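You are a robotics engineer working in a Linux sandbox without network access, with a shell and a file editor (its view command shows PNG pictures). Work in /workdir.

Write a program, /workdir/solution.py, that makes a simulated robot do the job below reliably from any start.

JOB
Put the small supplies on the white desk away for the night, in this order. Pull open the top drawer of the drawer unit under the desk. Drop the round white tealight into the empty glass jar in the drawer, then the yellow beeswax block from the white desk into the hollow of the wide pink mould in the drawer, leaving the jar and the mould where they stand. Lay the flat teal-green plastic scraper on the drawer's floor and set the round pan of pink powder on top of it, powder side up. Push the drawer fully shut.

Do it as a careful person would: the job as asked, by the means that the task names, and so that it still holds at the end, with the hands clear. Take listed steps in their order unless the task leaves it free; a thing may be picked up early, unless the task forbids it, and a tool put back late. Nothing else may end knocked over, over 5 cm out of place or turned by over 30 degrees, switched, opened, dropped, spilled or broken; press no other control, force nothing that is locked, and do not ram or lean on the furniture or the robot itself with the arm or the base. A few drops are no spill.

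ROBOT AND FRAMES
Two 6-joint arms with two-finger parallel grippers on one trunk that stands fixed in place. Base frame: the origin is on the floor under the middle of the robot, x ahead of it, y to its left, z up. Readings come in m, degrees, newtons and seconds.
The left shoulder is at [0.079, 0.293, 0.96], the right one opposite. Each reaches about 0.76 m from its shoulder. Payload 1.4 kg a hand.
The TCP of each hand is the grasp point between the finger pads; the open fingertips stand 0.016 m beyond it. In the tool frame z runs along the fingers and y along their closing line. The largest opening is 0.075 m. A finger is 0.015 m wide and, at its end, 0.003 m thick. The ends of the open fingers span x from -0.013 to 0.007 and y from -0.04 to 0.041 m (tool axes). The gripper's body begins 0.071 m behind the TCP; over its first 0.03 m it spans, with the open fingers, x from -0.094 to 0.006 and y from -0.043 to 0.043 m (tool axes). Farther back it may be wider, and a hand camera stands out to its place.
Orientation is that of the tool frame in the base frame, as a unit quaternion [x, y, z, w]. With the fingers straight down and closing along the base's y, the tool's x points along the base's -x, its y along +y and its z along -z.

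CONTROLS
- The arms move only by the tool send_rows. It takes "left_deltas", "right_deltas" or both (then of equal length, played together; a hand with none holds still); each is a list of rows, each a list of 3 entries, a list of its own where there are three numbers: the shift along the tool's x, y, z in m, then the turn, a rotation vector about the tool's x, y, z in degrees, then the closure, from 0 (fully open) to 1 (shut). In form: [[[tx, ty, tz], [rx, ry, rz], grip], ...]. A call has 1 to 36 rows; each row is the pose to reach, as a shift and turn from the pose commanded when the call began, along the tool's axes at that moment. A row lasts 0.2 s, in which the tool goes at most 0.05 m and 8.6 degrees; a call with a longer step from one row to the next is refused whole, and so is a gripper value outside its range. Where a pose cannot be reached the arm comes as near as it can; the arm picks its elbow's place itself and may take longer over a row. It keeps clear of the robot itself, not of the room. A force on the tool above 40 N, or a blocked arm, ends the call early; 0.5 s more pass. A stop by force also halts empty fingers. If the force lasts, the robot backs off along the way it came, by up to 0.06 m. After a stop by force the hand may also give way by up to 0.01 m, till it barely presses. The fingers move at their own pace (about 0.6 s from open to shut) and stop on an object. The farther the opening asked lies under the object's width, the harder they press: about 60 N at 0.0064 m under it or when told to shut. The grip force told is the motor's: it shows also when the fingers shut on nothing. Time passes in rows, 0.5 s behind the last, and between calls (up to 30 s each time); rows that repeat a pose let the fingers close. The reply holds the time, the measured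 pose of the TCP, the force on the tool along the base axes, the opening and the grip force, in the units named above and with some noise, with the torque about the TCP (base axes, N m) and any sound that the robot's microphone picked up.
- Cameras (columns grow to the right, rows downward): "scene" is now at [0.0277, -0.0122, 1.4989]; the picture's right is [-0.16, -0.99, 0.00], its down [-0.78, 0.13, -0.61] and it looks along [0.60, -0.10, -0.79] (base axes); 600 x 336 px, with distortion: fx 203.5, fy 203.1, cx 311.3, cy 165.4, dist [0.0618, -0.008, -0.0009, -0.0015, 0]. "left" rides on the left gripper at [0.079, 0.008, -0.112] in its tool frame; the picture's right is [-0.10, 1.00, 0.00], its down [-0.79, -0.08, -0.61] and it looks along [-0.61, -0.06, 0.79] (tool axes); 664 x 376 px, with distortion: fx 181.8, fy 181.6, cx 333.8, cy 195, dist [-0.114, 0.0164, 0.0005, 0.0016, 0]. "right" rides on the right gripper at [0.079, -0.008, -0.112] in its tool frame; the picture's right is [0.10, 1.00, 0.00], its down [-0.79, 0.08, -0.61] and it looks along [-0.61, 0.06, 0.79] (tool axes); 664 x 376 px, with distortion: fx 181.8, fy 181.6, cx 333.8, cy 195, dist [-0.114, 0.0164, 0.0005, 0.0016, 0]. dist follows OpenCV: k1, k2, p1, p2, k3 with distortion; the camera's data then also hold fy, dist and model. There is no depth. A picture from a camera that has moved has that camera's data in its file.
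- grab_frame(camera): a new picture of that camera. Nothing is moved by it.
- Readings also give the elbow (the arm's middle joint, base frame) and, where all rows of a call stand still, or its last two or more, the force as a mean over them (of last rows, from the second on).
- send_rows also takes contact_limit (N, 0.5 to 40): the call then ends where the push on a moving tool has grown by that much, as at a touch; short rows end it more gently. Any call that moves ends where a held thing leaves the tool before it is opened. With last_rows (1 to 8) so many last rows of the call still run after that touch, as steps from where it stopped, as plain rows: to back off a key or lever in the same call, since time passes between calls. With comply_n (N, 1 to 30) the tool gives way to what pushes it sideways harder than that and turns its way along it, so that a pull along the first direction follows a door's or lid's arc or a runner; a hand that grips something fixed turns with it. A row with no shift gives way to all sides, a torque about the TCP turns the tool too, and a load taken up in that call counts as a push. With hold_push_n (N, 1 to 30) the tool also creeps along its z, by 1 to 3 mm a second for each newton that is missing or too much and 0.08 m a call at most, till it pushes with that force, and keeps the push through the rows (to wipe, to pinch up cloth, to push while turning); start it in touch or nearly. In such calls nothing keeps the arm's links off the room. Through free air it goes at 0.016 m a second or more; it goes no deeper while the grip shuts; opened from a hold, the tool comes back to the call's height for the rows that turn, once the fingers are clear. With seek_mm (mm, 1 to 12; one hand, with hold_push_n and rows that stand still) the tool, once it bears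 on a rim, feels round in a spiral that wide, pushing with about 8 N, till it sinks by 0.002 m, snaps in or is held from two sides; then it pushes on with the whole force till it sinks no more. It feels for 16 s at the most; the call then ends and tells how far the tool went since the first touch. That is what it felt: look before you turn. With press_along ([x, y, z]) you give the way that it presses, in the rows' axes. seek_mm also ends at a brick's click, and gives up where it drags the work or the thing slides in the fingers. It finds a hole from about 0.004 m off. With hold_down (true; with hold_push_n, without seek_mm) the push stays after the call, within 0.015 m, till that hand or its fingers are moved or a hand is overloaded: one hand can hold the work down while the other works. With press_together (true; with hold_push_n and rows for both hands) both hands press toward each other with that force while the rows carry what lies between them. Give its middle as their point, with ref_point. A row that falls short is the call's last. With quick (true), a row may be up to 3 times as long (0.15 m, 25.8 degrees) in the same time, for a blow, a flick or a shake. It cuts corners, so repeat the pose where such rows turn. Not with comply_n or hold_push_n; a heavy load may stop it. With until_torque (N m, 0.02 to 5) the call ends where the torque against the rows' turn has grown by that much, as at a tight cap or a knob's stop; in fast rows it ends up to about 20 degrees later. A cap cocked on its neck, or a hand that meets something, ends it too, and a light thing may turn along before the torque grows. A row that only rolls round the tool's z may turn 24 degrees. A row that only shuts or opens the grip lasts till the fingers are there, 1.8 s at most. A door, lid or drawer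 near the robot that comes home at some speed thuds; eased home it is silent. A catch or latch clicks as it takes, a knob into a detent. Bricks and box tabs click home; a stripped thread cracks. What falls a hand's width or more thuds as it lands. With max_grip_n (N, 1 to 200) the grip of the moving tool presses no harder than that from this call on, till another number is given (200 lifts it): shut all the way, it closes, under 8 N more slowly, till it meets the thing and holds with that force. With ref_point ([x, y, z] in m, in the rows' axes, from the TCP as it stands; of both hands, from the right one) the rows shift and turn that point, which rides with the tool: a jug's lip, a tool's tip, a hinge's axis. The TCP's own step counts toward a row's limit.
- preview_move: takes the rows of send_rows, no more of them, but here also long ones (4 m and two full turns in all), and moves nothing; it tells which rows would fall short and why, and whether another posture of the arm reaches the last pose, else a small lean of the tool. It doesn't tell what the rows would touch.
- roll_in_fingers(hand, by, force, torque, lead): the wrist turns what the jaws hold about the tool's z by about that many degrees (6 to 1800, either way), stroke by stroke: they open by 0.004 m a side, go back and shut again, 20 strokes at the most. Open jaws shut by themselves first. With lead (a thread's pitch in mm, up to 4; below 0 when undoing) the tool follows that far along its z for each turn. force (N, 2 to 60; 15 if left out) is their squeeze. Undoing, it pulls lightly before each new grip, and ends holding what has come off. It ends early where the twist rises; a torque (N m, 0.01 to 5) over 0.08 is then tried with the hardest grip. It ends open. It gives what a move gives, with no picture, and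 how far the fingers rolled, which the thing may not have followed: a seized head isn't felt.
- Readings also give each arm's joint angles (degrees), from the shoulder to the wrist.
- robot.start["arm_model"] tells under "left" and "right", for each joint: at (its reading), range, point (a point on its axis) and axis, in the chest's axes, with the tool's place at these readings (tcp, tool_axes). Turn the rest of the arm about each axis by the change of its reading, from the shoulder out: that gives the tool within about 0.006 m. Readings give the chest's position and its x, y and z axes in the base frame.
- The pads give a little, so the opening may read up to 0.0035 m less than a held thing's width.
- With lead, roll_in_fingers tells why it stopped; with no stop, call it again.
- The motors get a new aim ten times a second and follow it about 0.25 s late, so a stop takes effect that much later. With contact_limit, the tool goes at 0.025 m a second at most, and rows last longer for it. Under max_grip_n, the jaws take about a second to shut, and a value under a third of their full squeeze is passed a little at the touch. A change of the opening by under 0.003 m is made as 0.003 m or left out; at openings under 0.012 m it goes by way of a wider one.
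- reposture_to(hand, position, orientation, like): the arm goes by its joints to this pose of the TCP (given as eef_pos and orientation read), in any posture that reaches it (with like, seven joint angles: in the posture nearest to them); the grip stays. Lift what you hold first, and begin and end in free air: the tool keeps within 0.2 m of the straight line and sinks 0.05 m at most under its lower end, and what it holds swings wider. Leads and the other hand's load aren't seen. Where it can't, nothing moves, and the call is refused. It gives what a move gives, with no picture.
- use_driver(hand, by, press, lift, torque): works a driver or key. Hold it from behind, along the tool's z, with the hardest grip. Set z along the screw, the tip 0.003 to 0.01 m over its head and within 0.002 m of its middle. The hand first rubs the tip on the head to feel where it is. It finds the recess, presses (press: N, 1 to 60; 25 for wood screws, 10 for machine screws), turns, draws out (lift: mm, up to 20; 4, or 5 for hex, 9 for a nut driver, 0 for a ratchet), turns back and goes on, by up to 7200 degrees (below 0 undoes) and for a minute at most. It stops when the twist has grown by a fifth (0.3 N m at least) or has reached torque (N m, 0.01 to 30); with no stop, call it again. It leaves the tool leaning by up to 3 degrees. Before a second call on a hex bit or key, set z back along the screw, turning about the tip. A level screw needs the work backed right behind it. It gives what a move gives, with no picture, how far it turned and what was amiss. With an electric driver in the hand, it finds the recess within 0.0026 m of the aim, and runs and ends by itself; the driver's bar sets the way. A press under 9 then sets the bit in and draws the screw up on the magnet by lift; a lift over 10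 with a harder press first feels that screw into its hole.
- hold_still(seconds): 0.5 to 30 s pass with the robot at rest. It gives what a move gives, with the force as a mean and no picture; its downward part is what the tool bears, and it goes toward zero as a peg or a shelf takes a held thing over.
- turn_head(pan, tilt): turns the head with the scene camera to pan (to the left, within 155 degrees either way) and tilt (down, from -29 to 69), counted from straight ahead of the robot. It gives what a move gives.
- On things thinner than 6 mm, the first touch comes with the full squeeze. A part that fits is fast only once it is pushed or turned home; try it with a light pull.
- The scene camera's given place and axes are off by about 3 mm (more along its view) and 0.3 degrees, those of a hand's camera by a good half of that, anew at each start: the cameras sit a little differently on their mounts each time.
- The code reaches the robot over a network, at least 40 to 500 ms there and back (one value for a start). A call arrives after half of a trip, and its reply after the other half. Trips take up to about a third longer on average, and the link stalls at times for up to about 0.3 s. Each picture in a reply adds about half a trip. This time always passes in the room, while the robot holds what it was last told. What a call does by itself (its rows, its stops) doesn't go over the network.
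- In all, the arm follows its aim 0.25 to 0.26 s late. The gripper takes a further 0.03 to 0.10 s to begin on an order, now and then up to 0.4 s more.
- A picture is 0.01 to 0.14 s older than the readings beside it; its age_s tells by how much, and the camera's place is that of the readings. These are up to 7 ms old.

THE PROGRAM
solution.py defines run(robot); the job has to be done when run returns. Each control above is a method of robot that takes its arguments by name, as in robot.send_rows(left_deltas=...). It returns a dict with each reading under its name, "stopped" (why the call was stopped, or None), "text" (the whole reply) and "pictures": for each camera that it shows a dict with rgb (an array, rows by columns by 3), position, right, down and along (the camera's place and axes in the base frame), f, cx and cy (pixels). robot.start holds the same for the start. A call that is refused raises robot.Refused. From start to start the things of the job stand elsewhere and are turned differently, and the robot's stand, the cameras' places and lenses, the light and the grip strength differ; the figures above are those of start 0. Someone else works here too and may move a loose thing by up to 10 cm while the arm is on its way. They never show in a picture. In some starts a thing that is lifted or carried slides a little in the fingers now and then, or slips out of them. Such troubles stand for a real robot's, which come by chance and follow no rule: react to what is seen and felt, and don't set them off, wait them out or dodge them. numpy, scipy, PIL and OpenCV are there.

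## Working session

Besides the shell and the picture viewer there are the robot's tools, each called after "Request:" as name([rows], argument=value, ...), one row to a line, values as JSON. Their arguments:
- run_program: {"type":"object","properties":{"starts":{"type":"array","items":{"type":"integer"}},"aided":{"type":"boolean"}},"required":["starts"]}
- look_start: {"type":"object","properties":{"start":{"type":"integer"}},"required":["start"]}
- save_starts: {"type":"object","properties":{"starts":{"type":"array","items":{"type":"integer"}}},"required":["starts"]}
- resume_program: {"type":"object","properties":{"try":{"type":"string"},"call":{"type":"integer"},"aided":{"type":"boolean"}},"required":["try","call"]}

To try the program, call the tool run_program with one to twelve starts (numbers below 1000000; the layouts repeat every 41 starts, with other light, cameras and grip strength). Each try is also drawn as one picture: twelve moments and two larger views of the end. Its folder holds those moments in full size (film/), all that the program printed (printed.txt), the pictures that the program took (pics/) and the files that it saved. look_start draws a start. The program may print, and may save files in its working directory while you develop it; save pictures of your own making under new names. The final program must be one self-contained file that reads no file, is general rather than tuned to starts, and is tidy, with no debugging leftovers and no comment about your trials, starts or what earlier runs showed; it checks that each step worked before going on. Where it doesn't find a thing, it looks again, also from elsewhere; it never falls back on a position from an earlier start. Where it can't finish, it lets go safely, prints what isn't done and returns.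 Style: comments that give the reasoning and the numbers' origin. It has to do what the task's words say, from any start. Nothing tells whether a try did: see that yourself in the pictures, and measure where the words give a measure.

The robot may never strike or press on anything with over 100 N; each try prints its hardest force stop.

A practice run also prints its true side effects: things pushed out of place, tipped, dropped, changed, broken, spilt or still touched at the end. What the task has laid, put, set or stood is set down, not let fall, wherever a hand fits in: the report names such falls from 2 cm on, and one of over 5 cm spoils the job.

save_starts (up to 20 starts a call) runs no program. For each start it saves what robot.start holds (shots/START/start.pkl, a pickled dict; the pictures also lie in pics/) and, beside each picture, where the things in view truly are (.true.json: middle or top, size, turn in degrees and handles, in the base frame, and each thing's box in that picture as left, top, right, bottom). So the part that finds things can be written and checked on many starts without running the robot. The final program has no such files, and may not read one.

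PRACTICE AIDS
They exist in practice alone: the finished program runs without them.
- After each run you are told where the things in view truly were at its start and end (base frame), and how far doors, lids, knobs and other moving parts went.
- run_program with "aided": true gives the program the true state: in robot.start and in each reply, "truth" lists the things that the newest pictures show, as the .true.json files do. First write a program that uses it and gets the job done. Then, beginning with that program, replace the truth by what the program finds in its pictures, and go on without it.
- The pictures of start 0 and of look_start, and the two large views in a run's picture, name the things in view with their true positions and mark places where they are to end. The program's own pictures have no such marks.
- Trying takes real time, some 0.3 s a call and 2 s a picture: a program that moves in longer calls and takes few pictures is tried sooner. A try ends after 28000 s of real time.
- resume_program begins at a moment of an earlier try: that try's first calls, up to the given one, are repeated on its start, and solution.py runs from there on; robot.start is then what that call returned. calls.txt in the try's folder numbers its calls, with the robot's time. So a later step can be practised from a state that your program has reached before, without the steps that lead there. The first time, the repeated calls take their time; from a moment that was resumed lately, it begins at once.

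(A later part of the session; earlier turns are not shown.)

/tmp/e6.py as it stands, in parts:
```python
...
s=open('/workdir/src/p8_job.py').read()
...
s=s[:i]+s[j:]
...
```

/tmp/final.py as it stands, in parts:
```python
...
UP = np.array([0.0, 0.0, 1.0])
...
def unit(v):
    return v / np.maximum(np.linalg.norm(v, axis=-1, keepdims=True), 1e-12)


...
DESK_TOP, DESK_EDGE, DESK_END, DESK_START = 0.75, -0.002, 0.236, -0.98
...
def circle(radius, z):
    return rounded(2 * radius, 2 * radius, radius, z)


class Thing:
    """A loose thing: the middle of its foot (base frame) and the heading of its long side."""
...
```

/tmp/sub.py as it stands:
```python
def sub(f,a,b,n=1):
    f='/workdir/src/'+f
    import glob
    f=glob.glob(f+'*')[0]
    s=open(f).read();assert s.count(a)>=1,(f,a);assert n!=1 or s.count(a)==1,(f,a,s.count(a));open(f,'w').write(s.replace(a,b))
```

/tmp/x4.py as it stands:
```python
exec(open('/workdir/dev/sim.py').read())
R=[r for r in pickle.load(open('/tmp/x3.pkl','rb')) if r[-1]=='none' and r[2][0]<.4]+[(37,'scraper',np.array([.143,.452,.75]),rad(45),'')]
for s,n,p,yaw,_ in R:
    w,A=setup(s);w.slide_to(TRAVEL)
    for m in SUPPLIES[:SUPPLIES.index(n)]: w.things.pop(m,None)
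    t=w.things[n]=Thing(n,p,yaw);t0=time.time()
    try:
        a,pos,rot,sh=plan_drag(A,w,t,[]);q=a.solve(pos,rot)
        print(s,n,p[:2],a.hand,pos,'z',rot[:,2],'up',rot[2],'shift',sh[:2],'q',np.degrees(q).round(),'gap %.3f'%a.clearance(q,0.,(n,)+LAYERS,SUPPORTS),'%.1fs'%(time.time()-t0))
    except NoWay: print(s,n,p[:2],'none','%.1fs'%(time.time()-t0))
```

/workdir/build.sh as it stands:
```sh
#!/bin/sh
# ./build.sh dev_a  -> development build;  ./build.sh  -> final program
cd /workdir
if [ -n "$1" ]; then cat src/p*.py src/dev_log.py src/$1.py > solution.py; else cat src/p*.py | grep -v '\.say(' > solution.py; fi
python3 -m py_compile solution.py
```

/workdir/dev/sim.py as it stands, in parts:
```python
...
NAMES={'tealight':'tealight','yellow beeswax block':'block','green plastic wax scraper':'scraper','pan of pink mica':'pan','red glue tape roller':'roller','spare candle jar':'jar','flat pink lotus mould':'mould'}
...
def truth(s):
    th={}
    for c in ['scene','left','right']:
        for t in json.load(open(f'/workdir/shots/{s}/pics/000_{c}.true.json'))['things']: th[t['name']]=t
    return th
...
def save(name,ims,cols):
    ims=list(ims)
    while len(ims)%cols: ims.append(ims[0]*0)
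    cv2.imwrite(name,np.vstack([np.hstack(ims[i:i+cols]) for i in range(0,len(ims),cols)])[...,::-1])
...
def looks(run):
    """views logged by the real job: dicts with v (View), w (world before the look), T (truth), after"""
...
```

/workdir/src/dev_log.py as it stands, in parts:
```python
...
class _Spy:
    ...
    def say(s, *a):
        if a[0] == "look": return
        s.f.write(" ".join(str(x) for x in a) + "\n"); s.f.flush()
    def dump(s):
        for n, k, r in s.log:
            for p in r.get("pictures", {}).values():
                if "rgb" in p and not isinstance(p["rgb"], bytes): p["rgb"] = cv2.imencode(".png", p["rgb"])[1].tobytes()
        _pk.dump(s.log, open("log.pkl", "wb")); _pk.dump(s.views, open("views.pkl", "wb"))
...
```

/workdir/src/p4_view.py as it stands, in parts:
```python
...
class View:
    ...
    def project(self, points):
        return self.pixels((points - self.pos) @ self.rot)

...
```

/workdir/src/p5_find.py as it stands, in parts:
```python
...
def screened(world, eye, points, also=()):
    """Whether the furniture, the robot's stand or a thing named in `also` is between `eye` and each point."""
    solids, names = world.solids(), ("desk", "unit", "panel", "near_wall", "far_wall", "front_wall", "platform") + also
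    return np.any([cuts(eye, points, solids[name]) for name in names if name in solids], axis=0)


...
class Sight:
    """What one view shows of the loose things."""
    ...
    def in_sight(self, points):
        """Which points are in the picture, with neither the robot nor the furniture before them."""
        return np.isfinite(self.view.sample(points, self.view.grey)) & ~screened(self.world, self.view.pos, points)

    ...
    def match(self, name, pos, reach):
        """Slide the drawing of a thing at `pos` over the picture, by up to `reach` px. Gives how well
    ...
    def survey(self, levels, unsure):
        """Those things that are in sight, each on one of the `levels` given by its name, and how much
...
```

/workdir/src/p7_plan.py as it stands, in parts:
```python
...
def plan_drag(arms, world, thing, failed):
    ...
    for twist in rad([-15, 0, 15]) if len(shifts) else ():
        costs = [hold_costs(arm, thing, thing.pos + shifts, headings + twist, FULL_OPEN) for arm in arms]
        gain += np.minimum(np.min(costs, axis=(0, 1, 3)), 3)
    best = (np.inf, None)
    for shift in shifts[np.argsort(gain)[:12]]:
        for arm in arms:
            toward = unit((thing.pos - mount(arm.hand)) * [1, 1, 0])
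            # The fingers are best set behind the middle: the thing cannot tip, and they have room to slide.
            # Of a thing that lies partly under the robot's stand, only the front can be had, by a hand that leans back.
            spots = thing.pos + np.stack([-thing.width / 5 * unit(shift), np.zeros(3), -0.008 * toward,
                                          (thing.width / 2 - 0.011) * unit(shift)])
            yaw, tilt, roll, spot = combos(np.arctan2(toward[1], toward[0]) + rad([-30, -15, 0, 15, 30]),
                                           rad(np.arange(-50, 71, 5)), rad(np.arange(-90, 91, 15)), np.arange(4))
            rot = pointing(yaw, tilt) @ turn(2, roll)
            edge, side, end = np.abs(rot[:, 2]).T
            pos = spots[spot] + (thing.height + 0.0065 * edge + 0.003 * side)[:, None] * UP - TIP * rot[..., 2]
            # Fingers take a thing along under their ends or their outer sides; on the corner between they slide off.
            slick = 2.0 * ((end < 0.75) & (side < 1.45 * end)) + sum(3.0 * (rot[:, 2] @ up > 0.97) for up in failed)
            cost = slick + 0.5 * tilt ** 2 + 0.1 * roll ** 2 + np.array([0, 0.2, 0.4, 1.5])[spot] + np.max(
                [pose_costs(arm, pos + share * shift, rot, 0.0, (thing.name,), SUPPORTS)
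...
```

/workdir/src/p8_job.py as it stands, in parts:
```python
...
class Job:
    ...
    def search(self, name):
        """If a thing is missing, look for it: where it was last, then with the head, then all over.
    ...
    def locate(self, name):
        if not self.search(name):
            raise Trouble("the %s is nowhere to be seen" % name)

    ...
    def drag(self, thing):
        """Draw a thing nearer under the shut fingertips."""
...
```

```bash
cd /workdir && grep -v '^  #' runs/034_start871246/trace.txt | cut -c1-200; grep -o 'scraper middle[^;]*' runs/034_start871246/*.txt | head -3; python3 - <<'EOF'
exec(open('/workdir/dev/sim.py').read())
for d in looks('034_start871246'):
    if 'scraper' in d['T']: print(d['i'],d['T']['scraper']['centre'],d['T']['scraper']['yaw'])
EOF
```

```text
L8 head pan[4,-1] rol  0.1s
desk [0.4908 0.2305 0.    ] -89.77492499932092 ['pan', 'roller']
L14 head jar[10,-4] mou[5,-4] pan[2,-4] rol peg  0.6s
L18 l jar[10,-4] mou[5,-4] rol peg sh[ 8 -2  4] 0.2s
L23 r jar[10,-4] rol peg sh[ 6 -6  6] 0.2s
L26 head jar[11,-2] mou[7,-1] pan[5,-1] rol peg  0.1s
L30 l scr[4,0] pan[5,-1] rol peg sh[ 3 -2  0] 0.2s
drag scraper left [0.1444 0.4563 0.7741] [-0.4324 -0.251  -0.866 ] [0.13 0.   0.  ]
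L34 l jar[-9,11] rol peg sh[ 3 -2 -5] 0.2s
L38 l jar[-9,11] rol peg sh[ 3 -2 -7] 0.2s
L41 l jar[-9,11] scr[4,-1] pan[4,1] rol peg sh[ 4 -1 -1] 0.2s
L44 l jar[-9,11] scr[4,-1] pan[4,1] rol peg sh[ 4  0 -1] 0.2s
borne [ 0.0022 -0.0007 -0.0004]
L56 head jar[9,0] mou[8,1] scr[3,-1] pan[5,1] rol peg  0.3s
move scraper left [-20.     -20.     403.4644 210.    ] [0.4917 0.0205 0.537 ] True
L60 l jar[9,0] scr[4,-1] pan[4,0] rol peg sh[ 4 -1 -2] 0.2s
L63 l jar[9,0] scr[4,-1] pan[5,0] rol peg sh[ 6 -3 -1] 0.2s
borne [ 0.0006 -0.0001 -0.0013]
grip 0.0493 0.05 [ 0.0008 -0.0001 -0.0015]
L75 l jar[9,-2] mou[8,0] rol peg sh[5 4 2] 0.2s
borne [0.0013 0.0015 0.0063]
release 0.0493 [0.0013 0.0015 0.0063]
L95 l jar[9,-1] mou[8,-1] scr[8,-1] rol peg sh[5 4 0] 0.3s
move pan left [-25. -25. 330. 210.] [0.4924 0.0239 0.544 ] True
L99 l pan[4,0] rol peg sh[7 5 0] 0.5s
L102 l pan[4,0] rol peg sh[7 6 1] 0.5s
borne [-0.0001 -0.0026  0.0004]
grip 0.0484 0.05 [ 0.0007 -0.0031  0.0003]
L114 l jar[10,-2] mou[8,0] rol peg sh[5 5 2] 0.2s
L117 l jar[8,-1] mou[8,-1] scr[10,-1] rol peg sh[ 5  6 -1] 0.3s
L120 l jar[8,-1] mou[8,-1] scr[10,-1] rol peg sh[ 4  6 -2] 0.3s
release 0.0484 [-0.0003  0.0008  0.0009]
L128 l jar[9,-2] mou[7,0] rol peg sh[3 4 1] 0.2s
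on scraper 0.0019556627270888136
slide right [ 0.3274 -0.2782  0.6095] [ 0.3388  0.8151 -0.4698] 0.0
held 0.0 [-0.      0.0045 -0.0045] [-0.0001 -0.0035  0.0011]
!! 142  ['heard: click']
opening 0.0 -0.001627208359674337 2 0.0
drift -0.0073134447215164045
8 [0.143, 0.452, 0.753] 45.0
14 [0.143, 0.452, 0.753] 45.0
18 [0.143, 0.452, 0.753] 45.0
23 [0.143, 0.452, 0.753] 45.0
26 [0.143, 0.452, 0.753] 45.0
30 [0.143, 0.452, 0.753] 45.0
34 [0.143, 0.452, 0.753] 45.0
38 [0.143, 0.452, 0.753] 45.0
41 [0.143, 0.452, 0.753] 45.0
44 [0.143, 0.452, 0.753] 45.0
56 [0.221, 0.452, 0.753] 44.0
60 [0.221, 0.452, 0.753] 44.0
63 [0.221, 0.452, 0.753] 44.0
75 [0.49, 0.027, 0.624] -150.0
95 [0.484, 0.025, 0.541] -151.0
99 [0.484, 0.025, 0.541] -151.0
102 [0.484, 0.025, 0.541] -151.0
114 [0.484, 0.025, 0.541] -151.0
117 [0.484, 0.025, 0.541] -151.0
120 [0.484, 0.025, 0.541] -151.0
128 [0.484, 0.024, 0.541] -151.0
```

```bash
cd /workdir && cat > src/dev_g.py <<'EOF'
# practice only: first shove the thing nearest to the robot's stand to its edge, then do the job
_run, _put = run, Job.put
def _p(self, name):
    global plan_drag
    w = self.world; self.locate(name); t = w.things[name]
    if t.pos[0] < 0.25 and abs(t.pos[1]) < 0.48:
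        for x in (0.16, 0.168, 0.176, 0.184, 0.192):
            P = np.array([x, t.pos[1] - 0.02 * (name == "scraper"), DESK_TOP]); fake = Thing(name, P, t.yaw); w.things[name] = fake
            try: arm, pos, rot, _ = plan_drag(self.arms, w, fake, []); break
            except NoWay: arm = None
            finally: w.things[name] = t
        real = plan_drag
        for _ in range(3 if arm else 0):
            self.locate(name); t = w.things[name]
            if t.pos[0] < P[0] + 0.008: break
            plan_drag = lambda *a: (arm, pos + t.pos - P, rot, (P - t.pos) * 1.15)
            self.drag(t)
        plan_drag = real; self.drags = []
        for a in self.arms: a.barred = []
        self.robot.say("SHOVED", name, self.robot.truth[{v: k for k, v in NAMES.items()}[name]]["centre"])
    _put(self, name)
Job.put = _p
def run(robot):
    robot = _Spy(robot)
    try: _run(robot)
    except Exception: print(_tb.format_exc()[-600:]); robot.say(_tb.format_exc())
    robot.dump()
EOF
./build.sh dev_g
```

```text
(no output)
```

Request:
run_program(starts=[11,34,37,38], aided=true)

```text
start 11: the program ran to its end; ended at 2456 s after 1135 calls; force stops 0; side effects: none; picture: runs/035_start11/film.png
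truly, at the start (base frame, m): top drawer unit drawer middle [0.43, 0.508, 0.554], slid to 0.0 (shut 0.0, open 0.535); tealight middle [0.367, 0.367, 0.758], turned -106.0 degrees; yellow beeswax block middle [0.5, 0.353, 0.758], turned 64.0 degrees; green plastic wax scraper middle [0.186, 0.462, 0.753], turned 137.0 degrees; pan of pink mica middle [0.235, 0.374, 0.756], turned 20.0 degrees; red glue tape roller middle [0.457, 0.46, 0.758], turned 0.0 degrees; warming plate cord middle [0.29, 0.599, 0.757]
truly, at the end (base frame, m): top drawer unit drawer middle [0.43, -0.027, 0.554], slid to 0.535 (shut 0.0, open 0.535); tealight middle [0.495, 0.134, 0.553], turned -121.0 degrees; spare candle jar middle [0.492, 0.137, 0.571], turned -94.0 degrees; yellow beeswax block middle [0.378, 0.052, 0.56], turned -30.0 degrees; flat pink lotus mould middle [0.38, 0.052, 0.555], turned 177.0 degrees; green plastic wax scraper middle [0.462, -0.064, 0.541], turned 15.0 degrees; top drawer unit drawer inside top [0.43, 0.038, 0.537], turned 0.0 degrees; pan of pink mica middle [0.161, 0.366, 0.756], turned 38.0 degrees; blue hand fan middle [0.003, 0.725, 0.768], turned 16.0 degrees; fan rotor middle [-0.011, 0.773, 0.768], turned to 0.0 degrees (shut 0.0, open 360.0); warming plate cord middle [0.29, 0.599, 0.757]; warming plate middle [-0.213, 0.688, 0.804], turned 2.0 degrees
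truly, parts that move: top drawer unit drawer slides from 0 (shut) to 535 (open) mm: 0 at the start, 0 to 535 on the way, 535 at the end; fan rotor turns from 0 (shut) to 360 (open) degrees: 0 at the start, 0 to 0 on the way, 0 at the end; middle drawer unit drawer slides from 0 (shut) to 535 (open) mm: 0 at the start, 0 to 0 on the way, 0 at the end; back wick peg jaw turns from 0 (shut) to 14 (open) degrees: -0 at the start, -0 to -0 on the way, -0 at the end; middle wick peg jaw turns from 0 (shut) to 14 (open) degrees: -0 at the start, -0 to -0 on the way, -0 at the end; front wick peg jaw turns from 0 (shut) to 14 (open) degrees: -0 at the start, -0 to -0 on the way, -0 at the end; dial turns from 0 (shut) to 355 (open) degrees: 0 at the start, 0 to 0 on the way, 0 at the end; wick case lid turns from 0 (shut) to 125 (open) degrees: -0 at the start, -0 to -0 on the way, -0 at the end
Stopped because the pan could not be put in its place. Not done: set the pan on the scraper; push the drawer shut.

start 34: the program ran to its end; ended at 1539 s after 736 calls; force stops 0; side effects: mica pan tipped; picture: runs/035_start34/film.png
truly, at the start (base frame, m): top drawer unit drawer middle [0.48, 0.408, 0.554], slid to 0.0 (shut 0.0, open 0.535); tealight middle [0.363, 0.293, 0.758], turned 32.0 degrees; yellow beeswax block middle [0.668, 0.181, 0.758], turned 149.0 degrees; green plastic wax scraper middle [0.459, 0.349, 0.753], turned -154.0 degrees; pan of pink mica middle [0.236, 0.231, 0.756], turned 85.0 degrees; warming plate cord middle [0.34, 0.499, 0.757]; red glue tape roller middle [0.595, 0.319, 0.758], turned 0.0 degrees; dial middle [0.49, 0.6, 0.798], turned to 0.0 degrees (shut 0.0, open 355.0); kitchen timer middle [0.49,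 0.6, 0.767], turned 0.0 degrees
truly, at the end (base frame, m): top drawer unit drawer middle [0.48, -0.127, 0.554], slid to 0.535 (shut 0.0, open 0.535); tealight middle [0.517, -0.153, 0.553], turned -73.0 degrees; spare candle jar middle [0.525, -0.153, 0.571], turned -82.0 degrees; yellow beeswax block middle [0.506, 0.029, 0.56], turned 150.0 degrees; flat pink lotus mould middle [0.507, 0.03, 0.555], turned 158.0 degrees; green plastic wax scraper middle [0.387, -0.066, 0.541], turned 164.0 degrees; top drawer unit drawer inside top [0.48, -0.062, 0.537], turned 0.0 degrees; pan of pink mica middle [0.189, 0.235, 0.774], turned 86.0 degrees; blue hand fan middle [0.053, 0.625, 0.768], turned 16.0 degrees; fan rotor middle [0.039, 0.673, 0.768], turned to 0.0 degrees (shut 0.0, open 360.0); warming plate middle [-0.163, 0.588, 0.804], turned 2.0 degrees; warming plate cord middle [0.34, 0.499, 0.757]; tall rosebud mould middle [-0.046, 0.812, 0.78], turned 0.0 degrees; wick case lid middle [0.305, 0.768, 0.785], turned to -0.0 degrees (shut 0.0, open 125.0); cream wick case middle [0.307, 0.765, 0.765], turned -13.0 degrees
truly, parts that move: top drawer unit drawer slides from 0 (shut) to 535 (open) mm: 0 at the start, 0 to 535 on the way, 535 at the end; dial turns from 0 (shut) to 355 (open) degrees: 0 at the start, 0 to 0 on the way, 0 at the end; fan rotor turns from 0 (shut) to 360 (open) degrees: 0 at the start, 0 to 0 on the way, 0 at the end; wick case lid turns from 0 (shut) to 125 (open) degrees: -0 at the start, -0 to -0 on the way, -0 at the end; scale lamp key slides from 0 (shut) to 2 (open) mm: -0 at the start, -0 to -0 on the way, -0 at the end; middle drawer unit drawer slides from 0 (shut) to 535 (open) mm: 0 at the start, 0 to 0 on the way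, 0 at the end; front wick peg jaw turns from 0 (shut) to 14 (open) degrees: -0 at the start, -0 to -0 on the way, -0 at the end; middle wick peg jaw turns from 0 (shut) to 14 (open) degrees: -0 at the start, -0 to -0 on the way, -0 at the end
Stopped because the pan is nowhere to be seen. Not done: set the pan on the scraper; push the drawer shut.

start 37: the program ran to its end; ended at 1799 s after 793 calls; force stops 0; side effects: none; picture: runs/035_start37/film.png
truly, at the start (base frame, m): top drawer unit drawer middle [0.48, 0.508, 0.554], slid to 0.0 (shut 0.0, open 0.535); tealight middle [0.244, 0.272, 0.758], turned 107.0 degrees; yellow beeswax block middle [0.451, 0.38, 0.758], turned 95.0 degrees; green plastic wax scraper middle [0.213, 0.455, 0.753], turned 60.0 degrees; pan of pink mica middle [0.207, 0.366, 0.756], turned 92.0 degrees; red glue tape roller middle [0.469, 0.46, 0.758], turned 0.0 degrees; warming plate cord middle [0.34, 0.599, 0.757]; dial middle [0.49, 0.7, 0.798], turned to 0.0 degrees (shut 0.0, open 355.0); kitchen timer middle [0.49, 0.7, 0.767], turned 0.0 degrees; warming plate plug middle [0.658, 0.674, 0.807], turned 0.0 degrees
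truly, at the end (base frame, m): top drawer unit drawer middle [0.48, 0.508, 0.554], slid to -0.0 (shut 0.0, open 0.535); tealight middle [0.568, 0.505, 0.563], turned 79.0 degrees; spare candle jar middle [0.57, 0.503, 0.571], turned -178.0 degrees; yellow beeswax block middle [0.464, 0.689, 0.56], turned -15.0 degrees; flat pink lotus mould middle [0.463, 0.688, 0.555], turned -174.0 degrees; green plastic wax scraper middle [0.48, 0.562, 0.541], turned -150.0 degrees; pan of pink mica middle [0.478, 0.561, 0.55], turned -9.0 degrees; blue hand fan middle [0.053, 0.725, 0.768], turned 16.0 degrees; warming plate middle [-0.163, 0.688, 0.804], turned 2.0 degrees; fan rotor middle [0.039, 0.773, 0.768], turned to 0.0 degrees (shut 0.0, open 360.0); warming plate cord middle [0.34, 0.599, 0.757]
truly, parts that move: top drawer unit drawer slides from 0 (shut) to 535 (open) mm: 0 at the start, 0 to 535 on the way, -0 at the end; dial turns from 0 (shut) to 355 (open) degrees: 0 at the start, 0 to 0 on the way, 0 at the end; fan rotor turns from 0 (shut) to 360 (open) degrees: 0 at the start, 0 to 0 on the way, 0 at the end; middle drawer unit drawer slides from 0 (shut) to 535 (open) mm: 0 at the start, 0 to 0 on the way, 0 at the end; back wick peg jaw turns from 0 (shut) to 14 (open) degrees: -0 at the start, -0 to -0 on the way, -0 at the end; middle wick peg jaw turns from 0 (shut) to 14 (open) degrees: -0 at the start, -0 to -0 on the way, -0 at the end; front wick peg jaw turns from 0 (shut) to 14 (open) degrees: -0 at the start, -0 to -0 on the way, -0 at the end; fan button slides from 0 (shut) to 2 (open) mm: -0 at the start, -0 to -0 on the way, -0 at the end
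The tealight cannot be made out in the jar, but it is neither on the desk nor beside the jar.

start 38: the program ran to its end; ended at 914 s after 529 calls; force stops 0; side effects: none; picture: runs/035_start38/film.png
truly, at the start (base frame, m): top drawer unit drawer middle [0.48, 0.508, 0.554], slid to 0.0 (shut 0.0, open 0.535); tealight middle [0.215, 0.266, 0.758], turned -155.0 degrees; yellow beeswax block middle [0.467, 0.373, 0.758], turned -161.0 degrees; green plastic wax scraper middle [0.337, 0.476, 0.753], turned 148.0 degrees; pan of pink mica middle [0.211, 0.445, 0.756], turned -171.0 degrees; red glue tape roller middle [0.48, 0.46, 0.758], turned 0.0 degrees; warming plate cord middle [0.34, 0.599, 0.757]; dial middle [0.49, 0.7, 0.798], turned to 0.0 degrees (shut 0.0, open 355.0)
truly, at the end (base frame, m): top drawer unit drawer middle [0.48, 0.508, 0.554], slid to -0.0 (shut 0.0, open 0.535); tealight middle [0.533, 0.495, 0.553], turned -179.0 degrees; spare candle jar middle [0.53, 0.502, 0.571], turned -25.0 degrees; yellow beeswax block middle [0.383, 0.557, 0.56], turned 144.0 degrees; flat pink lotus mould middle [0.382, 0.557, 0.555], turned 100.0 degrees; green plastic wax scraper middle [0.398, 0.7, 0.541], turned 176.0 degrees; pan of pink mica middle [0.401, 0.7, 0.55], turned 70.0 degrees; blue hand fan middle [0.053, 0.725, 0.768], turned 16.0 degrees; warming plate middle [-0.163, 0.688, 0.804], turned 2.0 degrees; fan rotor middle [0.039, 0.773, 0.768], turned to 0.0 degrees (shut 0.0, open 360.0); warming plate cord middle [0.34, 0.599, 0.757]
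truly, parts that move: top drawer unit drawer slides from 0 (shut) to 535 (open) mm: 0 at the start, 0 to 535 on the way, -0 at the end; dial turns from 0 (shut) to 355 (open) degrees: 0 at the start, 0 to 0 on the way, 0 at the end; fan rotor turns from 0 (shut) to 360 (open) degrees: 0 at the start, 0 to 0 on the way, 0 at the end; middle drawer unit drawer slides from 0 (shut) to 535 (open) mm: 0 at the start, 0 to 0 on the way, 0 at the end; front wick peg jaw turns from 0 (shut) to 14 (open) degrees: -0 at the start, -0 to -0 on the way, -0 at the end; middle wick peg jaw turns from 0 (shut) to 14 (open) degrees: -0 at the start, -0 to -0 on the way, -0 at the end; back wick peg jaw turns from 0 (shut) to 14 (open) degrees: -0 at the start, -0 to -0 on the way, -0 at the end; fan button slides from 0 (shut) to 2 (open) mm: -0 at the start, -0 to -0 on the way, -0 at the end
```

```bash
cd /workdir && cat > /tmp/tr2.py <<'EOF'
exec(open('/workdir/dev/sim.py').read())
import re
run,name,lo,hi=sys.argv[1],sys.argv[2],int(sys.argv[3]),int(sys.argv[4])
T={d['i']:d['T'].get(name) for d in looks(run)};cur=0;last=None;buf=[]
for l in open(f'/workdir/runs/{run}/trace.txt'):
    m=re.match(r'  #(\d+)',l)
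    if m: cur=int(m[1]);continue
    if not lo<=cur<=hi: continue
    m=re.match(r'L(\d+) (\w+)',l)
    if m:
        t=T[int(m[1])];s=re.search(name[:3]+r'\S*',l);now=t and (t['centre'],t['tilt'])
        buf.append('L%s%s%s%s'%(m[1],m[2][0],':'+s[0][3:] if s else '-',' TRUE%s'%(now,) if now!=last else ''));last=now
    else:
        if buf: print('   ',*buf);buf=[]
        print(l.strip()[:150])
if buf: print('   ',*buf)
EOF
grep -n 'SHOVED' runs/035_*/trace.txt | cut -c1-150; for s in 11 34; do echo == $s; n=$(grep -B200 -m1 'drag pan' runs/035_start$s/trace.txt | grep -o '^  #[0-9]*' | tail -1 | tr -d ' #'); python3 /tmp/tr2.py 035_start$s pan $n $((n+330)); done
```

```text
runs/035_start11/trace.txt:176:SHOVED scraper [0.161, 0.445, 0.753]
runs/035_start11/trace.txt:328:SHOVED pan [0.161, 0.366, 0.756]
runs/035_start34/trace.txt:284:SHOVED pan [0.165, 0.235, 0.756]
runs/035_start37/trace.txt:137:SHOVED tealight [0.174, 0.274, 0.758]
runs/035_start37/trace.txt:561:SHOVED scraper [0.166, 0.439, 0.753]
runs/035_start37/trace.txt:805:SHOVED pan [0.17, 0.362, 0.756]
runs/035_start38/trace.txt:141:SHOVED tealight [0.19, 0.327, 0.758]
runs/035_start38/trace.txt:485:SHOVED pan [0.156, 0.44, 0.756]
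== 11
    L210l- TRUE([0.235, 0.374, 0.756], 0)
drag pan left [0.2572 0.3777 0.779 ] [-0.4648 -0.3361 -0.8192] [-0.0871  0.      0.    ]
    L215l:[1,-1] L218l:[1,-1] L221l:[1,-1]
borne [ 0.0003  0.0025 -0.0011]
    L232h- TRUE([0.161, 0.366, 0.756], 0) L236l- L239h- L243l- L247l- L253r- L259l:[1,1]
SHOVED pan [0.161, 0.366, 0.756]
drag pan left [0.1837 0.3717 0.779 ] [-0.48   -0.314  -0.8192] [0.09 0.   0.  ]
    L263l- L266l- L269l- L273l- L276h- L280l- L284l- L290r- L296l- L300l- L303h- L308l- L314r- L318r- L322r- L327l- L331l- L334h- L338l- L342l- L346l:[-1,5]
drag pan left [0.182  0.377  0.7786] [-0.5234 -0.3732 -0.766 ] [0.09 0.   0.  ]
    L350l- L353l- L356l- L360l- L363h- L367l- L371l- L377r- L383l:[2,2]
drag pan left [0.1841 0.3708 0.7788] [-0.4738 -0.1598 -0.866 ] [0.09 0.   0.  ]
    L387l- L390l- L393l- L398l- L401h- L405l- L409l- L415r- L421l:[-1,1]
drag pan left [0.1842 0.3705 0.778 ] [-0.6086 -0.2068 -0.766 ] [0.09 0.   0.  ]
    L425l- L428l- L431l- L435l- L438h- L442l- L446l- L452r- L458l:[0,2]
drag pan left [0.1837 0.3706 0.7777] [-0.543  -0.1848 -0.8192] [0.13 0.   0.  ]
    L462l- L465l- L468l- L473l- L476h- L480l- L485l- L491r- L497l:[0,1]
drag pan left [0.1837 0.3675 0.7777] [-0.5724 -0.0363 -0.8192] [0.09 0.   0.  ]
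    L501l- L504l- L507l- L511l- L514h- L518l- L522l- L528r- L534l:[-2,-1]
drag pan left [0.1828 0.3659 0.7762] [-0.6416 -0.0395 -0.766 ] [0.09 0.   0.  ]
    L538l-
== 34
    L149l- TRUE([0.236, 0.231, 0.756], 0)
drag pan left [0.2649 0.2275 0.7786] [-0.5346  0.3569 -0.766 ] [-0.0947  0.      0.    ]
    L153l:[8,3] L156l:[8,3] L159l:[8,3]
borne [ 0.0004 -0.0029 -0.0044]
!! 166  ["left hand out of reach, approached as far as the arm can: row 11 (row 11: the arm would meet the robot's body; short by 0.01 m and 0.0 degre
!! 167  ["left hand out of reach, approached as far as the arm can: row 5 (row 5: the arm would meet the robot's body; short by 0.007 m and 0.0 degree
    L170h- TRUE([0.165, 0.235, 0.756], 0) L174l- L177h- L181l- L185l- L190r:[10,2]
drag pan left [0.1972 0.2315 0.7786] [-0.5346  0.3569 -0.766 ] [-0.0168 -0.0046  0.    ]
    L196l- L199l:[8,2] L202l:[8,2]
borne [ 0.0144 -0.014  -0.0166]
!! 212  ["left hand out of reach, approached as far as the arm can: row 5 (row 5: the arm would meet the robot's body; short by 0.006 m and 1.0 degree
    L217h- L221l:[5,3]
drag pan left [0.193  0.2321 0.7786] [-0.5346  0.3569 -0.766 ] [-0.012  -0.0052  0.    ]
!! 223  ["left hand out of reach, approached as far as the arm can: row 15 (row 15: the arm would meet the robot's body; short by 0.005 m and 5.0 degr
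!! 224  ["left hand out of reach, approached as far as the arm can: row 2 (row 2: the arm would meet the robot's body; short by 0.006 m and 4.0 degree
SHOVED pan [0.165, 0.235, 0.756]
drag pan left [0.1895 0.2393 0.7795] [-0.3682  0.2074 -0.9063] [0.0846 0.0308 0.    ]
    L228l-
!! 229  ["left hand out of reach, approached as far as the arm can: row 1 (row 1: the arm would meet the robot's body; short by 0.007 m and 2.0 degree
    L231l- L234l- L238l- L241h- L245l:[4,3]
drag pan left [0.1903 0.2413 0.7791] [-0.4844  0.124  -0.866 ] [0.0846 0.0308 0.    ]
    L249l- L252l:[3,4] L255l:[2,4]
borne [ 0.0118 -0.0002 -0.0098]
    L267h- TRUE([0.166, 0.235, 0.756], 0) L271l- L274h- L278l- L282l- L287r:[7,3]
drag pan left [0.1923 0.2407 0.7795] [-0.41    0.1025 -0.9063] [0.0846 0.0308 0.    ]
    L292l- L295l- L298l- L302l- L305h- L309l:[1,3]
drag pan left [0.1868 0.2386 0.7792] [-0.4321  0.2516 -0.866 ] [0.0846 0.0308 0.    ]
    L313l- L316l- L319l:[0,5] L322l- L325l- L329l:[-3,0]
drag pan left [0.1839 0.2349 0.779 ] [-0.4851  0.3061 -0.8192] [0.0846 0.0308 0.    ]
!! 331  ["left hand out of reach, approached as far as the arm can: row 10 (row 10: the arm would meet the robot's body; short by 0.003 m and 3.0 degr
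    L333l- L336l- L339l- L343l- L346h- L350l:[3,2]
drag pan left [0.1898 0.2418 0.7794] [-0.5     0.0008 -0.866 ] [0.0846 0.0308 0.    ]
    L354l- L357l- L360l- L364l- L367h- L371l:[2,2]
drag pan left [0.1885 0.24   0.7792] [-0.4824  0.1313 -0.866 ] [0.0846 0.0308 0.    ]
    L375l- L378l- L381l-
!! 383  ["left hand out of reach, approached as far as the arm can: row 1 (row 1: the arm would meet the robot's body; short by 0.007 m and 2.0 degree
!! 384  ["left hand out of reach, approached as far as the arm can: row 1 (row 1: the arm would meet the robot's body; short by 0.006 m and 2.0 degree
    L387h- L391l:[2,3]
drag pan left [0.1895 0.2427 0.7794] [-0.5    -0.0014 -0.866 ] [0.0846 0.0308 0.    ]
    L395l- L398l:[3,4] L401l- L404l:[3,5]
borne [ 0.018   0.0084 -0.0165]
    L418h- L422l:[5,7]
drag pan left [0.1913 0.2426 0.779 ] [-0.4222 -0.0179 -0.9063] [0.09 0.   0.  ]
    L426l- L429l:[5,8] L432l- L435l:[5,8]
borne [ 0.0071  0.0101 -0.0059]
    L448h- TRUE([0.165, 0.236, 0.756], 0) L452l:[7,5]
drag pan left [0.1945 0.2395 0.7792] [-0.5596  0.1259 -0.8192] [0.09 0.   0.  ]
    L456l-
!! 457  ["left hand out of reach, approached as far as the arm can: row 3 (row 3: the arm would meet the robot's body; short by 0.008 m and 0.0 degree
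    L460l- L463l- L467l- L470h- L474l- L478l-
```

```bash
cd /workdir && python3 - <<'EOF'
exec(open('/workdir/dev/sim.py').read())
ims=[]
for run,ids in(('035_start11',(236,259,263,266,269,273)),('035_start34',(228,252,255))):
  for d in looks(run):
    if d['i'] not in ids: continue
    v=d['v'];im=v.rgb.clip(0,255).astype(np.uint8).copy();w=d['w'];s=Sight(v,w)
    t=Thing('pan',[*d['T']['pan']['centre'][:2],.75]);P=t.pos+circle(.0217,.012)
    for p,ok in zip(v.project(P),s.in_sight(P+.012*UP)): cv2.circle(im,tuple(np.round(p).astype(int).tolist()),1,(0,200,0) if ok else (255,255,0),-1)
    cv2.putText(im,'%d %s cam %s'%(d['i'],sorted(d['seen']),v.pos),(5,370),0,.5,(255,255,0),1);ims.append(im)
save('/tmp/m.png',ims,3)
EOF
```

```text
(no output)
```

View /tmp/m.png

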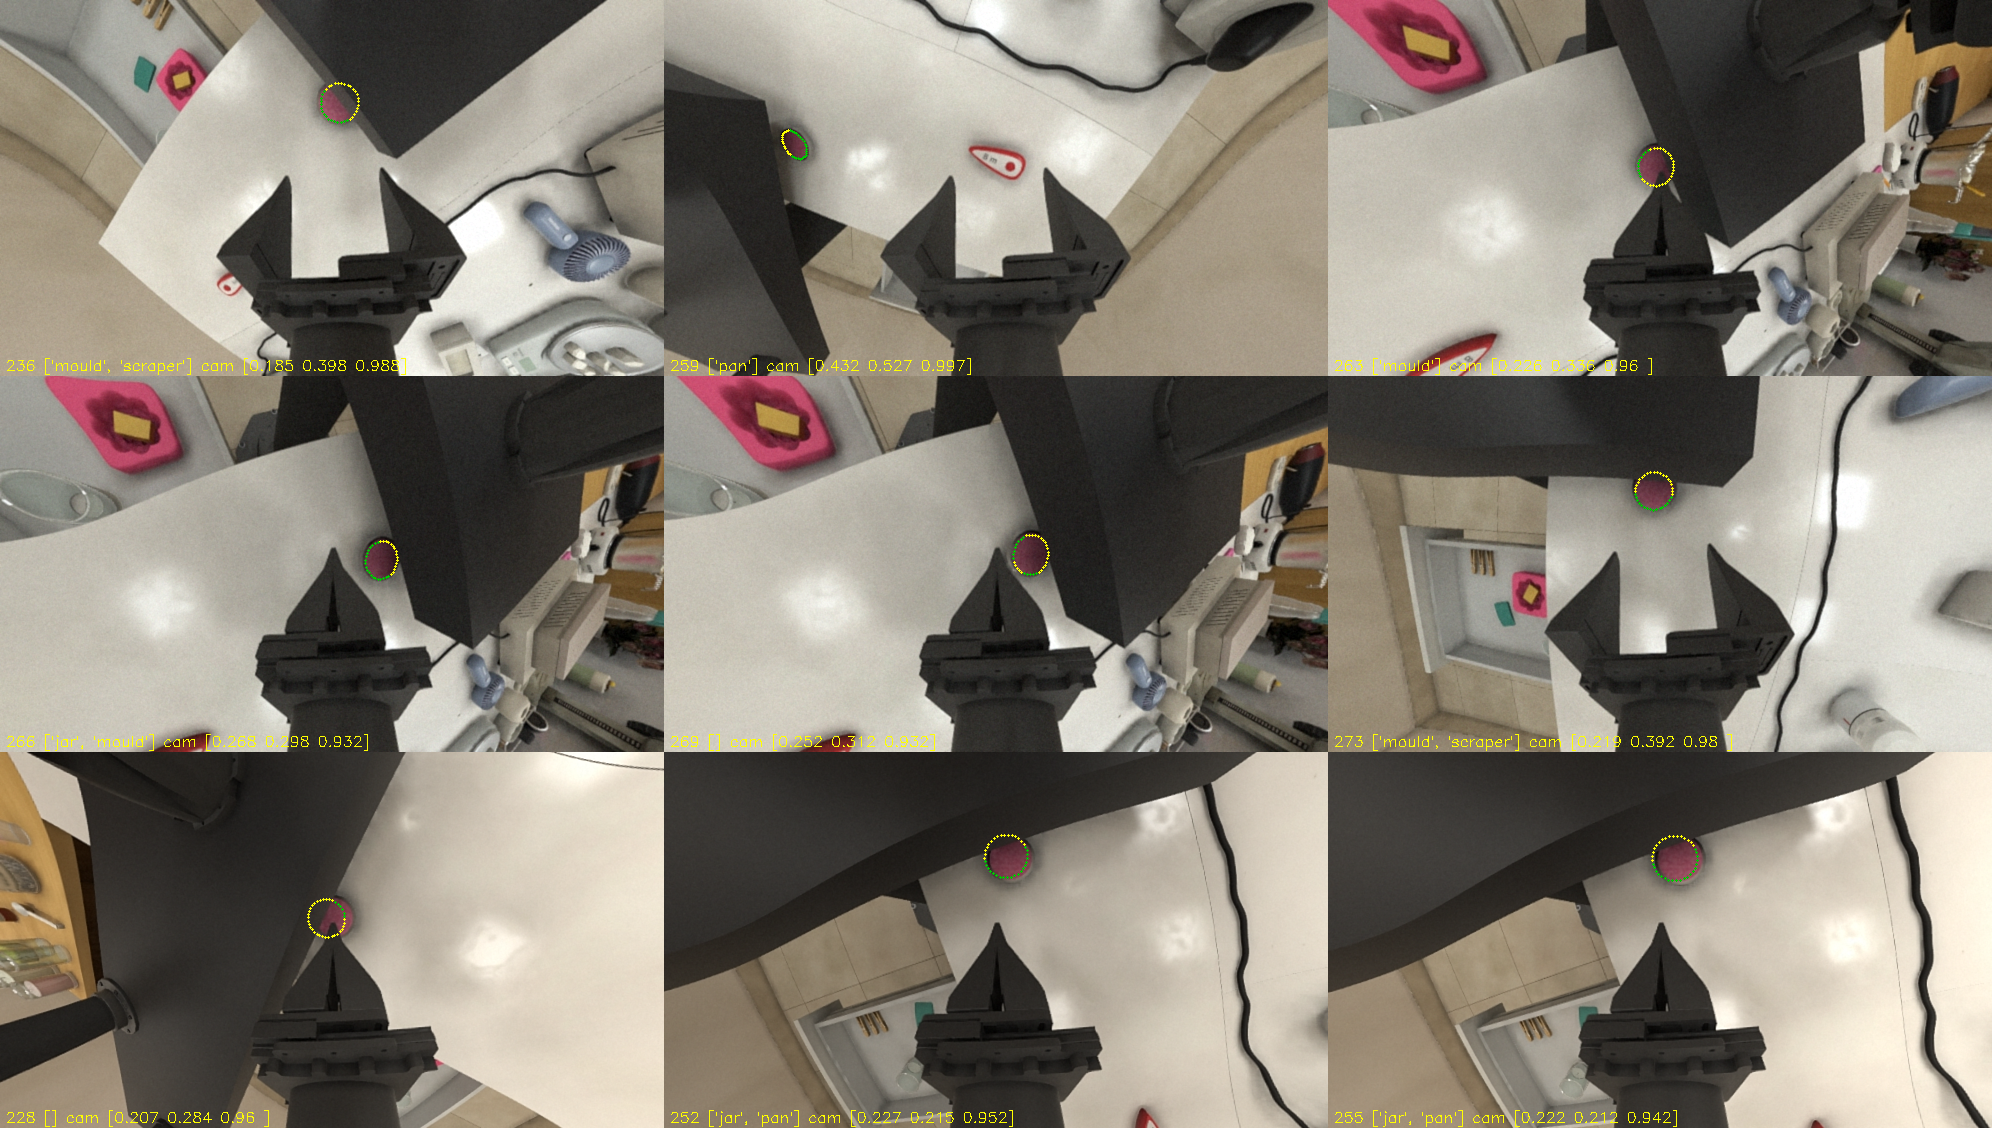

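```bash
cd /workdir && python3 /tmp/tr2.py 035_start37 tealight 60 330 | cut -c1-260 | head -50; echo; echo == 37 scraper; python3 /tmp/tr2.py 035_start37 scraper 430 580 | cut -c1-200 | grep -A12 SHOVED | head -24; echo == 37 pan;  python3 /tmp/tr2.py 035_start37 pan 560 800 | cut -c1-200 | grep -A22 'SHOVED pan' | head -24; echo == 38;  python3 /tmp/tr2.py 035_start38 pan 300 530 | cut -c1-200 | grep -A22 'SHOVED pan' | head -24; echo == 11;  python3 /tmp/tr2.py 035_start11 scraper 100 210 | cut -c1-200 | grep -A12 'SHOVED scr'
```

```text
    L60r- TRUE([0.244, 0.272, 0.758], 0)
drag tealight left [0.2503 0.27   0.7842] [-0.4335  0.2492 -0.866 ] [-0.078  0.     0.   ]
    L65l:[-6,-1] L68l:[-6,-2] L71l:[-6,-2]
borne [ 0.0002 -0.002  -0.0015]
    L83h- TRUE([0.182, 0.275, 0.758], 0) L87l:[-3,0]
drag tealight left [0.193  0.2734 0.7842] [-0.4335  0.2492 -0.866 ] [-0.0121 -0.0038  0.    ]
    L91l:[-5,-2] L94l:[-5,-3] L97l:[-5,-3]
borne [ 0.0015 -0.0026 -0.0014]
    L108h- TRUE([0.174, 0.274, 0.758], 0) L112l:[-2,-1]
SHOVED tealight [0.174, 0.274, 0.758]
drag tealight left [0.1847 0.2754 0.7843] [-0.3419 -0.0072 -0.9397] [0.0846 0.0308 0.    ]
    L116l- L119l:[-4,-4] L122l:[-4,-4]
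borne [-0.0011  0.001   0.0027]
    L132h- L136l- L139h- L143l:[-2,1]
drag tealight left [0.1863 0.2735 0.7842] [-0.4421  0.2336 -0.866 ] [0.0846 0.0308 0.    ]
    L147l:[-4,0] L150l:[-4,-1] L153l- L156l:[-5,-2]
borne [ 0.003  -0.0039 -0.0016]
    L168h- TRUE([0.175, 0.275, 0.758], 0) L172l:[2,2]
drag tealight left [0.1842 0.2796 0.7838] [-0.4732 -0.1614 -0.866 ] [0.0846 0.0308 0.    ]
    L176l:[-2,-1] L179l:[-4,-2] L182l:[-5,-4]
borne [0.0018 0.003  0.0004]
    L195h- TRUE([0.185, 0.283, 0.758], 0) L199l:[-6,-3]
drag tealight left [0.1881 0.2804 0.7838] [-0.5712 -0.0524 -0.8192] [0.0846 0.0308 0.    ]
    L203l:[-6,-3] L206l:[-5,-4] L209l:[-5,-5]
borne [ 0.0014 -0.0002  0.0014]
    L220h- TRUE([0.199, 0.287, 0.758], 0) L224l:[-4,-2]
move tealight right [ 65.  65. 135.  30.] [ 0.5625 -0.0349  0.603 ] True
    L230r:[-5,-1] L233r:[-4,-2] L236r:[-4,-2]
grip 0.0369 0.038 [-0.0012 -0.0017 -0.0021]
    L246r- TRUE([0.574, -0.027, 0.669], 1) L249r- TRUE([0.558, -0.04, 0.676], 0) L252r- TRUE([0.527, -0.06, 0.677], 0)
release 0.0369 [ 0.0007 -0.0003  0.0003]
    L262r- TRUE([0.568, -0.025, 0.563], 90)
in jar 0.019536555
    L266r-
in jar -0.009860367
    L270r-
in jar 0.12877698
    L274r-
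in jar -0.026508182
    L278r- L281h- L285l- L290r- L294r- L298r- L303l- L307l- L310h- L315l- L319l- L325r-

== 37 scraper
SHOVED scraper [0.166, 0.439, 0.753]
drag scraper left [0.1766 0.4461 0.7743] [-0.3143 -0.1349 -0.9397] [0.0996 0.0836 0.    ]
    L448l- L451l:[-5,-4] L454l:[-5,-4]
borne [-0.0018 -0.0041  0.0004]
    L465h- TRUE([0.176, 0.446, 0.753], 0) L469l:[-5,-3]
drag scraper left [0.1692 0.4522 0.7742] [-0.4572 -0.3464 -0.8192] [ 0.0846 -0.0308  0.    ]
    L473l- L476l- L479l- L484l:[-4,-5]
drag scraper left [0.1711 0.4503 0.7738] [-0.5171 -0.3819 -0.766 ] [ 0.0846 -0.0308  0.    ]
    L488l- L491l- L494l- L499l:[-2,-7]
drag scraper left [0.181  0.4421 0.7724] [-0.4674 -0.1777 -0.866 ] [ 0.0846 -0.0308  0.    ]
    L503l:[-4,-6] L506l:[-3,-6] L509l:[-3,-6]
borne [ 0.0015 -0.0002 -0.0018]
    L520h:[-6,-5] TRUE([0.238, 0.42, 0.753], 0)
== 37 pan
SHOVED pan [0.17, 0.362, 0.756]
    L639l:[-2,-7]
drag pan left [0.187  0.3534 0.7795] [-0.3763 -0.1923 -0.9063] [ 0.0846 -0.0308  0.    ]
    L643l- L646l- L649l- L653l- L656h- L660l:[0,0]
drag pan left [0.1902 0.3615 0.7794] [-0.435  -0.2465 -0.866 ] [ 0.0846 -0.0308  0.    ]
    L664l- L667l- L670l- L674l- L677h- L681l:[1,0]
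drag pan left [0.1924 0.3573 0.7794] [-0.5     0.0069 -0.866 ] [ 0.0846 -0.0308  0.    ]
    L685l- L688l- L691l- L695l:[-1,0]
drag pan left [0.1898 0.3567 0.7791] [-0.5     0.0043 -0.866 ] [ 0.0846 -0.0308  0.    ]
    L699l- L702l:[-1,-2] L705l:[-2,-2]
borne [ 0.0048 -0.0008 -0.0005]
    L716h- L720l:[-3,2]
drag pan left [0.188  0.3641 0.779 ] [-0.4919 -0.2951 -0.8192] [ 0.0846 -0.0308  0.    ]
    L724l- L727l:[-4,0] L730l:[-5,-2]
borne [0.0003 0.0006 0.0013]
    L741h:[-6,-5] TRUE([0.245, 0.338, 0.756], 0)
move pan left [-10. -10. 300. 210.] [0.4727 0.022  0.544 ] True
    L745l:[-5,-5] L748l:[-5,-5]
borne [-0.0024 -0.0001  0.0029]
grip 0.0484 0.05 [-0.001  -0.0002  0.0025]
    L758l- TRUE([0.48, 0.031, 0.625], 1) L761l- TRUE([0.408, -0.002, 0.57], 0) L764l- TRUE([0.404, -0.003, 0.57], 0)
release 0.0484 [-0.0005  0.0009 -0.0009]
    L772l- TRUE([0.478, 0.026, 0.55], 0)
== 38
SHOVED pan [0.156, 0.44, 0.756]
drag pan left [0.1534 0.45   0.7786] [-0.3691 -0.5262 -0.766 ] [ 0.0846 -0.0308  0.    ]
!! 402  ["left hand out of reach, approached as far as the arm can: row 8 (row 8: the arm would meet the robot's body; short by 0.005 m and 2.0 degree
    L405l- L408l-
!! 409  ["left hand out of reach, approached as far as the arm can: row 7 (row 7: the arm would meet the robot's body; short by 0.004 m and 0.0 degree
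    L412l- L416l:[9,-2]
drag pan left [0.1798 0.4488 0.7793] [-0.2388 -0.0998 -0.9659] [0.0383 0.0321 0.    ]
    L420l- L423l:[9,-2] L426l:[9,-2]
borne [ 0.0035 -0.0033 -0.0037]
    L437h- TRUE([0.167, 0.449, 0.756], 0) L441l:[5,1]
move pan left [-25. -25.  15.   0.] [0.1904 0.5016 0.75  ] False
    L445l:[5,0] L448l:[6,0] L451l:[6,-1]
borne [ 0.0022  0.0003 -0.0038]
grip 0.0486 0.05 [ 0.0023  0.0019 -0.0041]
    L462l- TRUE([0.187, 0.499, 0.806], 20)
borne [ 0.0045 -0.0037 -0.0079]
release 0.0484 [ 0.0045 -0.0037 -0.0079]
    L475l:[2,5] TRUE([0.19, 0.493, 0.756], 0)
move pan left [ 10.  10. 105.   0.] [0.4066 0.1692 0.544 ] True
    L479l:[3,5] L482l:[3,5]
borne [-0.0035 -0.0048 -0.002 ]
grip 0.0486 0.05 [-0.0014 -0.0039 -0.0021]
    L496l- TRUE([0.4, 0.146, 0.629], 1) L499l- TRUE([0.457, 0.15, 0.58], 2) L502l- TRUE([0.458, 0.15, 0.577], 2)
== 11
SHOVED scraper [0.161, 0.445, 0.753]
drag scraper left [0.1798 0.4501 0.7743] [-0.311  -0.1423 -0.9397] [0.0846 0.0308 0.    ]
    L142l:[1,-2] L145l:[1,-3] L148l:[1,-3]
borne [ 0.0056 -0.0008 -0.0034]
    L162h:[21,1] TRUE([0.208, 0.466, 0.753], 0)
move scraper left [-15.     -15.     411.8423 300.    ] [0.2349 0.4979 0.75  ] False
    L166l:[1,-3] L169l:[1,-3]
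move scraper left [-20.     -20.     320.0019 195.    ] [ 0.4673 -0.0711  0.537 ] True
    L174l:[1,-3] L177l:[1,-3]
borne [ 0.0006 -0.0048 -0.0023]
grip 0.0493 0.05 [ 0.0023 -0.0035 -0.0029]
    L191l- TRUE([0.468, -0.058, 0.623], 3)
borne [ 0.0004 -0.0006  0.0059]
```

```bash
cd /workdir && cat > /tmp/ed4.py <<'EOF'
exec(open('/tmp/sub.py').read())
sub('p5', '''    solids, names = world.solids(), ("desk", "unit", "panel", "near_wall", "far_wall", "front_wall", "platform") + also
''', '''    # The stand overhangs the desk, and it hides less than the arms have to keep clear of.
    solids = {**world.solids(), "platform": (0, 0, 0, 0.157, 0.427, 0, 0.81, 0.89)}
    names = ("desk", "unit", "panel", "near_wall", "far_wall", "front_wall", "platform") + also
''')
sub('p7', """            # Of a thing that lies partly under the robot's stand, only the front can be had, by a hand that leans back.
            spots = thing.pos + np.stack([-thing.width / 5 * unit(shift), np.zeros(3), -0.008 * toward,
                                          (thing.width / 2 - 0.011) * unit(shift)])
""", """            # Under the edge of the robot's stand the hand leans back, and it may take a long thing by its front.
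            spots = thing.pos + np.stack([-thing.width / 5 * unit(shift), np.zeros(3), -0.008 * toward,
                                          (thing.length - thing.width) / 2 * unit(shift)])
""")
EOF
python3 /tmp/ed4.py; python3 /tmp/x4.py | cut -c1-60; cat > /tmp/x7.py <<'EOF'
exec(open('/workdir/dev/sim.py').read())
# replay the looks of the harness runs near the stand: is the thing seen now, and how well?
for run,name,lo,hi in(('035_start11','pan',230,430),('035_start34','pan',168,400),('035_start37','pan',639,731),('035_start37','scraper',445,510),('035_start37','tealight',85,210),('034_start871246','scraper',30,45)):
    old=new=n=0;E=[]
    for d in looks(run):
        if not lo<=d['i']<=hi or d['cam']=='scene' or name not in d['T']: continue
        t=np.array(d['T'][name]['centre']);v=d['v']
        if np.linalg.norm(v.pos-t)>.3: continue
        things,_=Sight(v,d['w']).survey({name:[DESK_TOP]},.01);n+=1;old+=name in d['seen'];new+=name in things
        if name in things: E.append(1000*(things[name].pos-t)[:2])
    print(run,name,'looks',n,'seen before',old,'now',new,'err mean',np.mean(E,0),'sd',np.std(E,0))
EOF
python3 /tmp/x7.py
```

```text
11 scraper [0.149 0.434] left [0.163 0.448 0.774] z [-0.449 
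11 scraper [0.175 0.411] left [0.183 0.413 0.773] z [-0.485 
11 pan [0.136 0.379] none 9.9s
11 pan [0.168 0.357] none 10.1s
34 pan [0.178 0.26 ] left [0.186 0.255 0.779] z [-0.477  0.3
34 pan [0.178 0.205] left [0.185 0.199 0.779] z [-0.447  0.3
37 scraper [0.157 0.46 ] left [0.153 0.463 0.774] z [-0.37  
37 scraper [0.136 0.442] left [0.128 0.449 0.773] z [-0.114 
37 pan [0.179 0.42 ] left [0.184 0.424 0.78 ] z [-0.298 -0.2
37 pan [0.109 0.382] none 9.3s
37 pan [0.128 0.365] none 9.2s
38 tealight [0.159 0.311] none 10.1s
38 pan [0.171 0.413] left [0.181 0.415 0.777] z [-0.62  -0.1
37 scraper [0.143 0.452] left [0.14  0.456 0.774] z [-0.427 
035_start11 pan looks 25 seen before 0 now 15 err mean [-0.889  0.518] sd [1.906 2.08 ]
035_start34 pan looks 36 seen before 8 now 25 err mean [-0.674  3.287] sd [4.252 1.735]
035_start37 pan looks 20 seen before 7 now 16 err mean [-4.024 -2.248] sd [1.684 2.213]
035_start37 scraper looks 15 seen before 8 now 12 err mean [-3.921 -4.889] sd [1.174 1.702]
035_start37 tealight looks 21 seen before 18 now 19 err mean [-3.358 -2.187] sd [1.616 2.044]
034_start871246 scraper looks 4 seen before 2 now 3 err mean [ 3.361 -1.518] sd [1.509 1.014]
```

```bash
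cd /workdir && ./build.sh dev_g && echo built
```

```text
built
```

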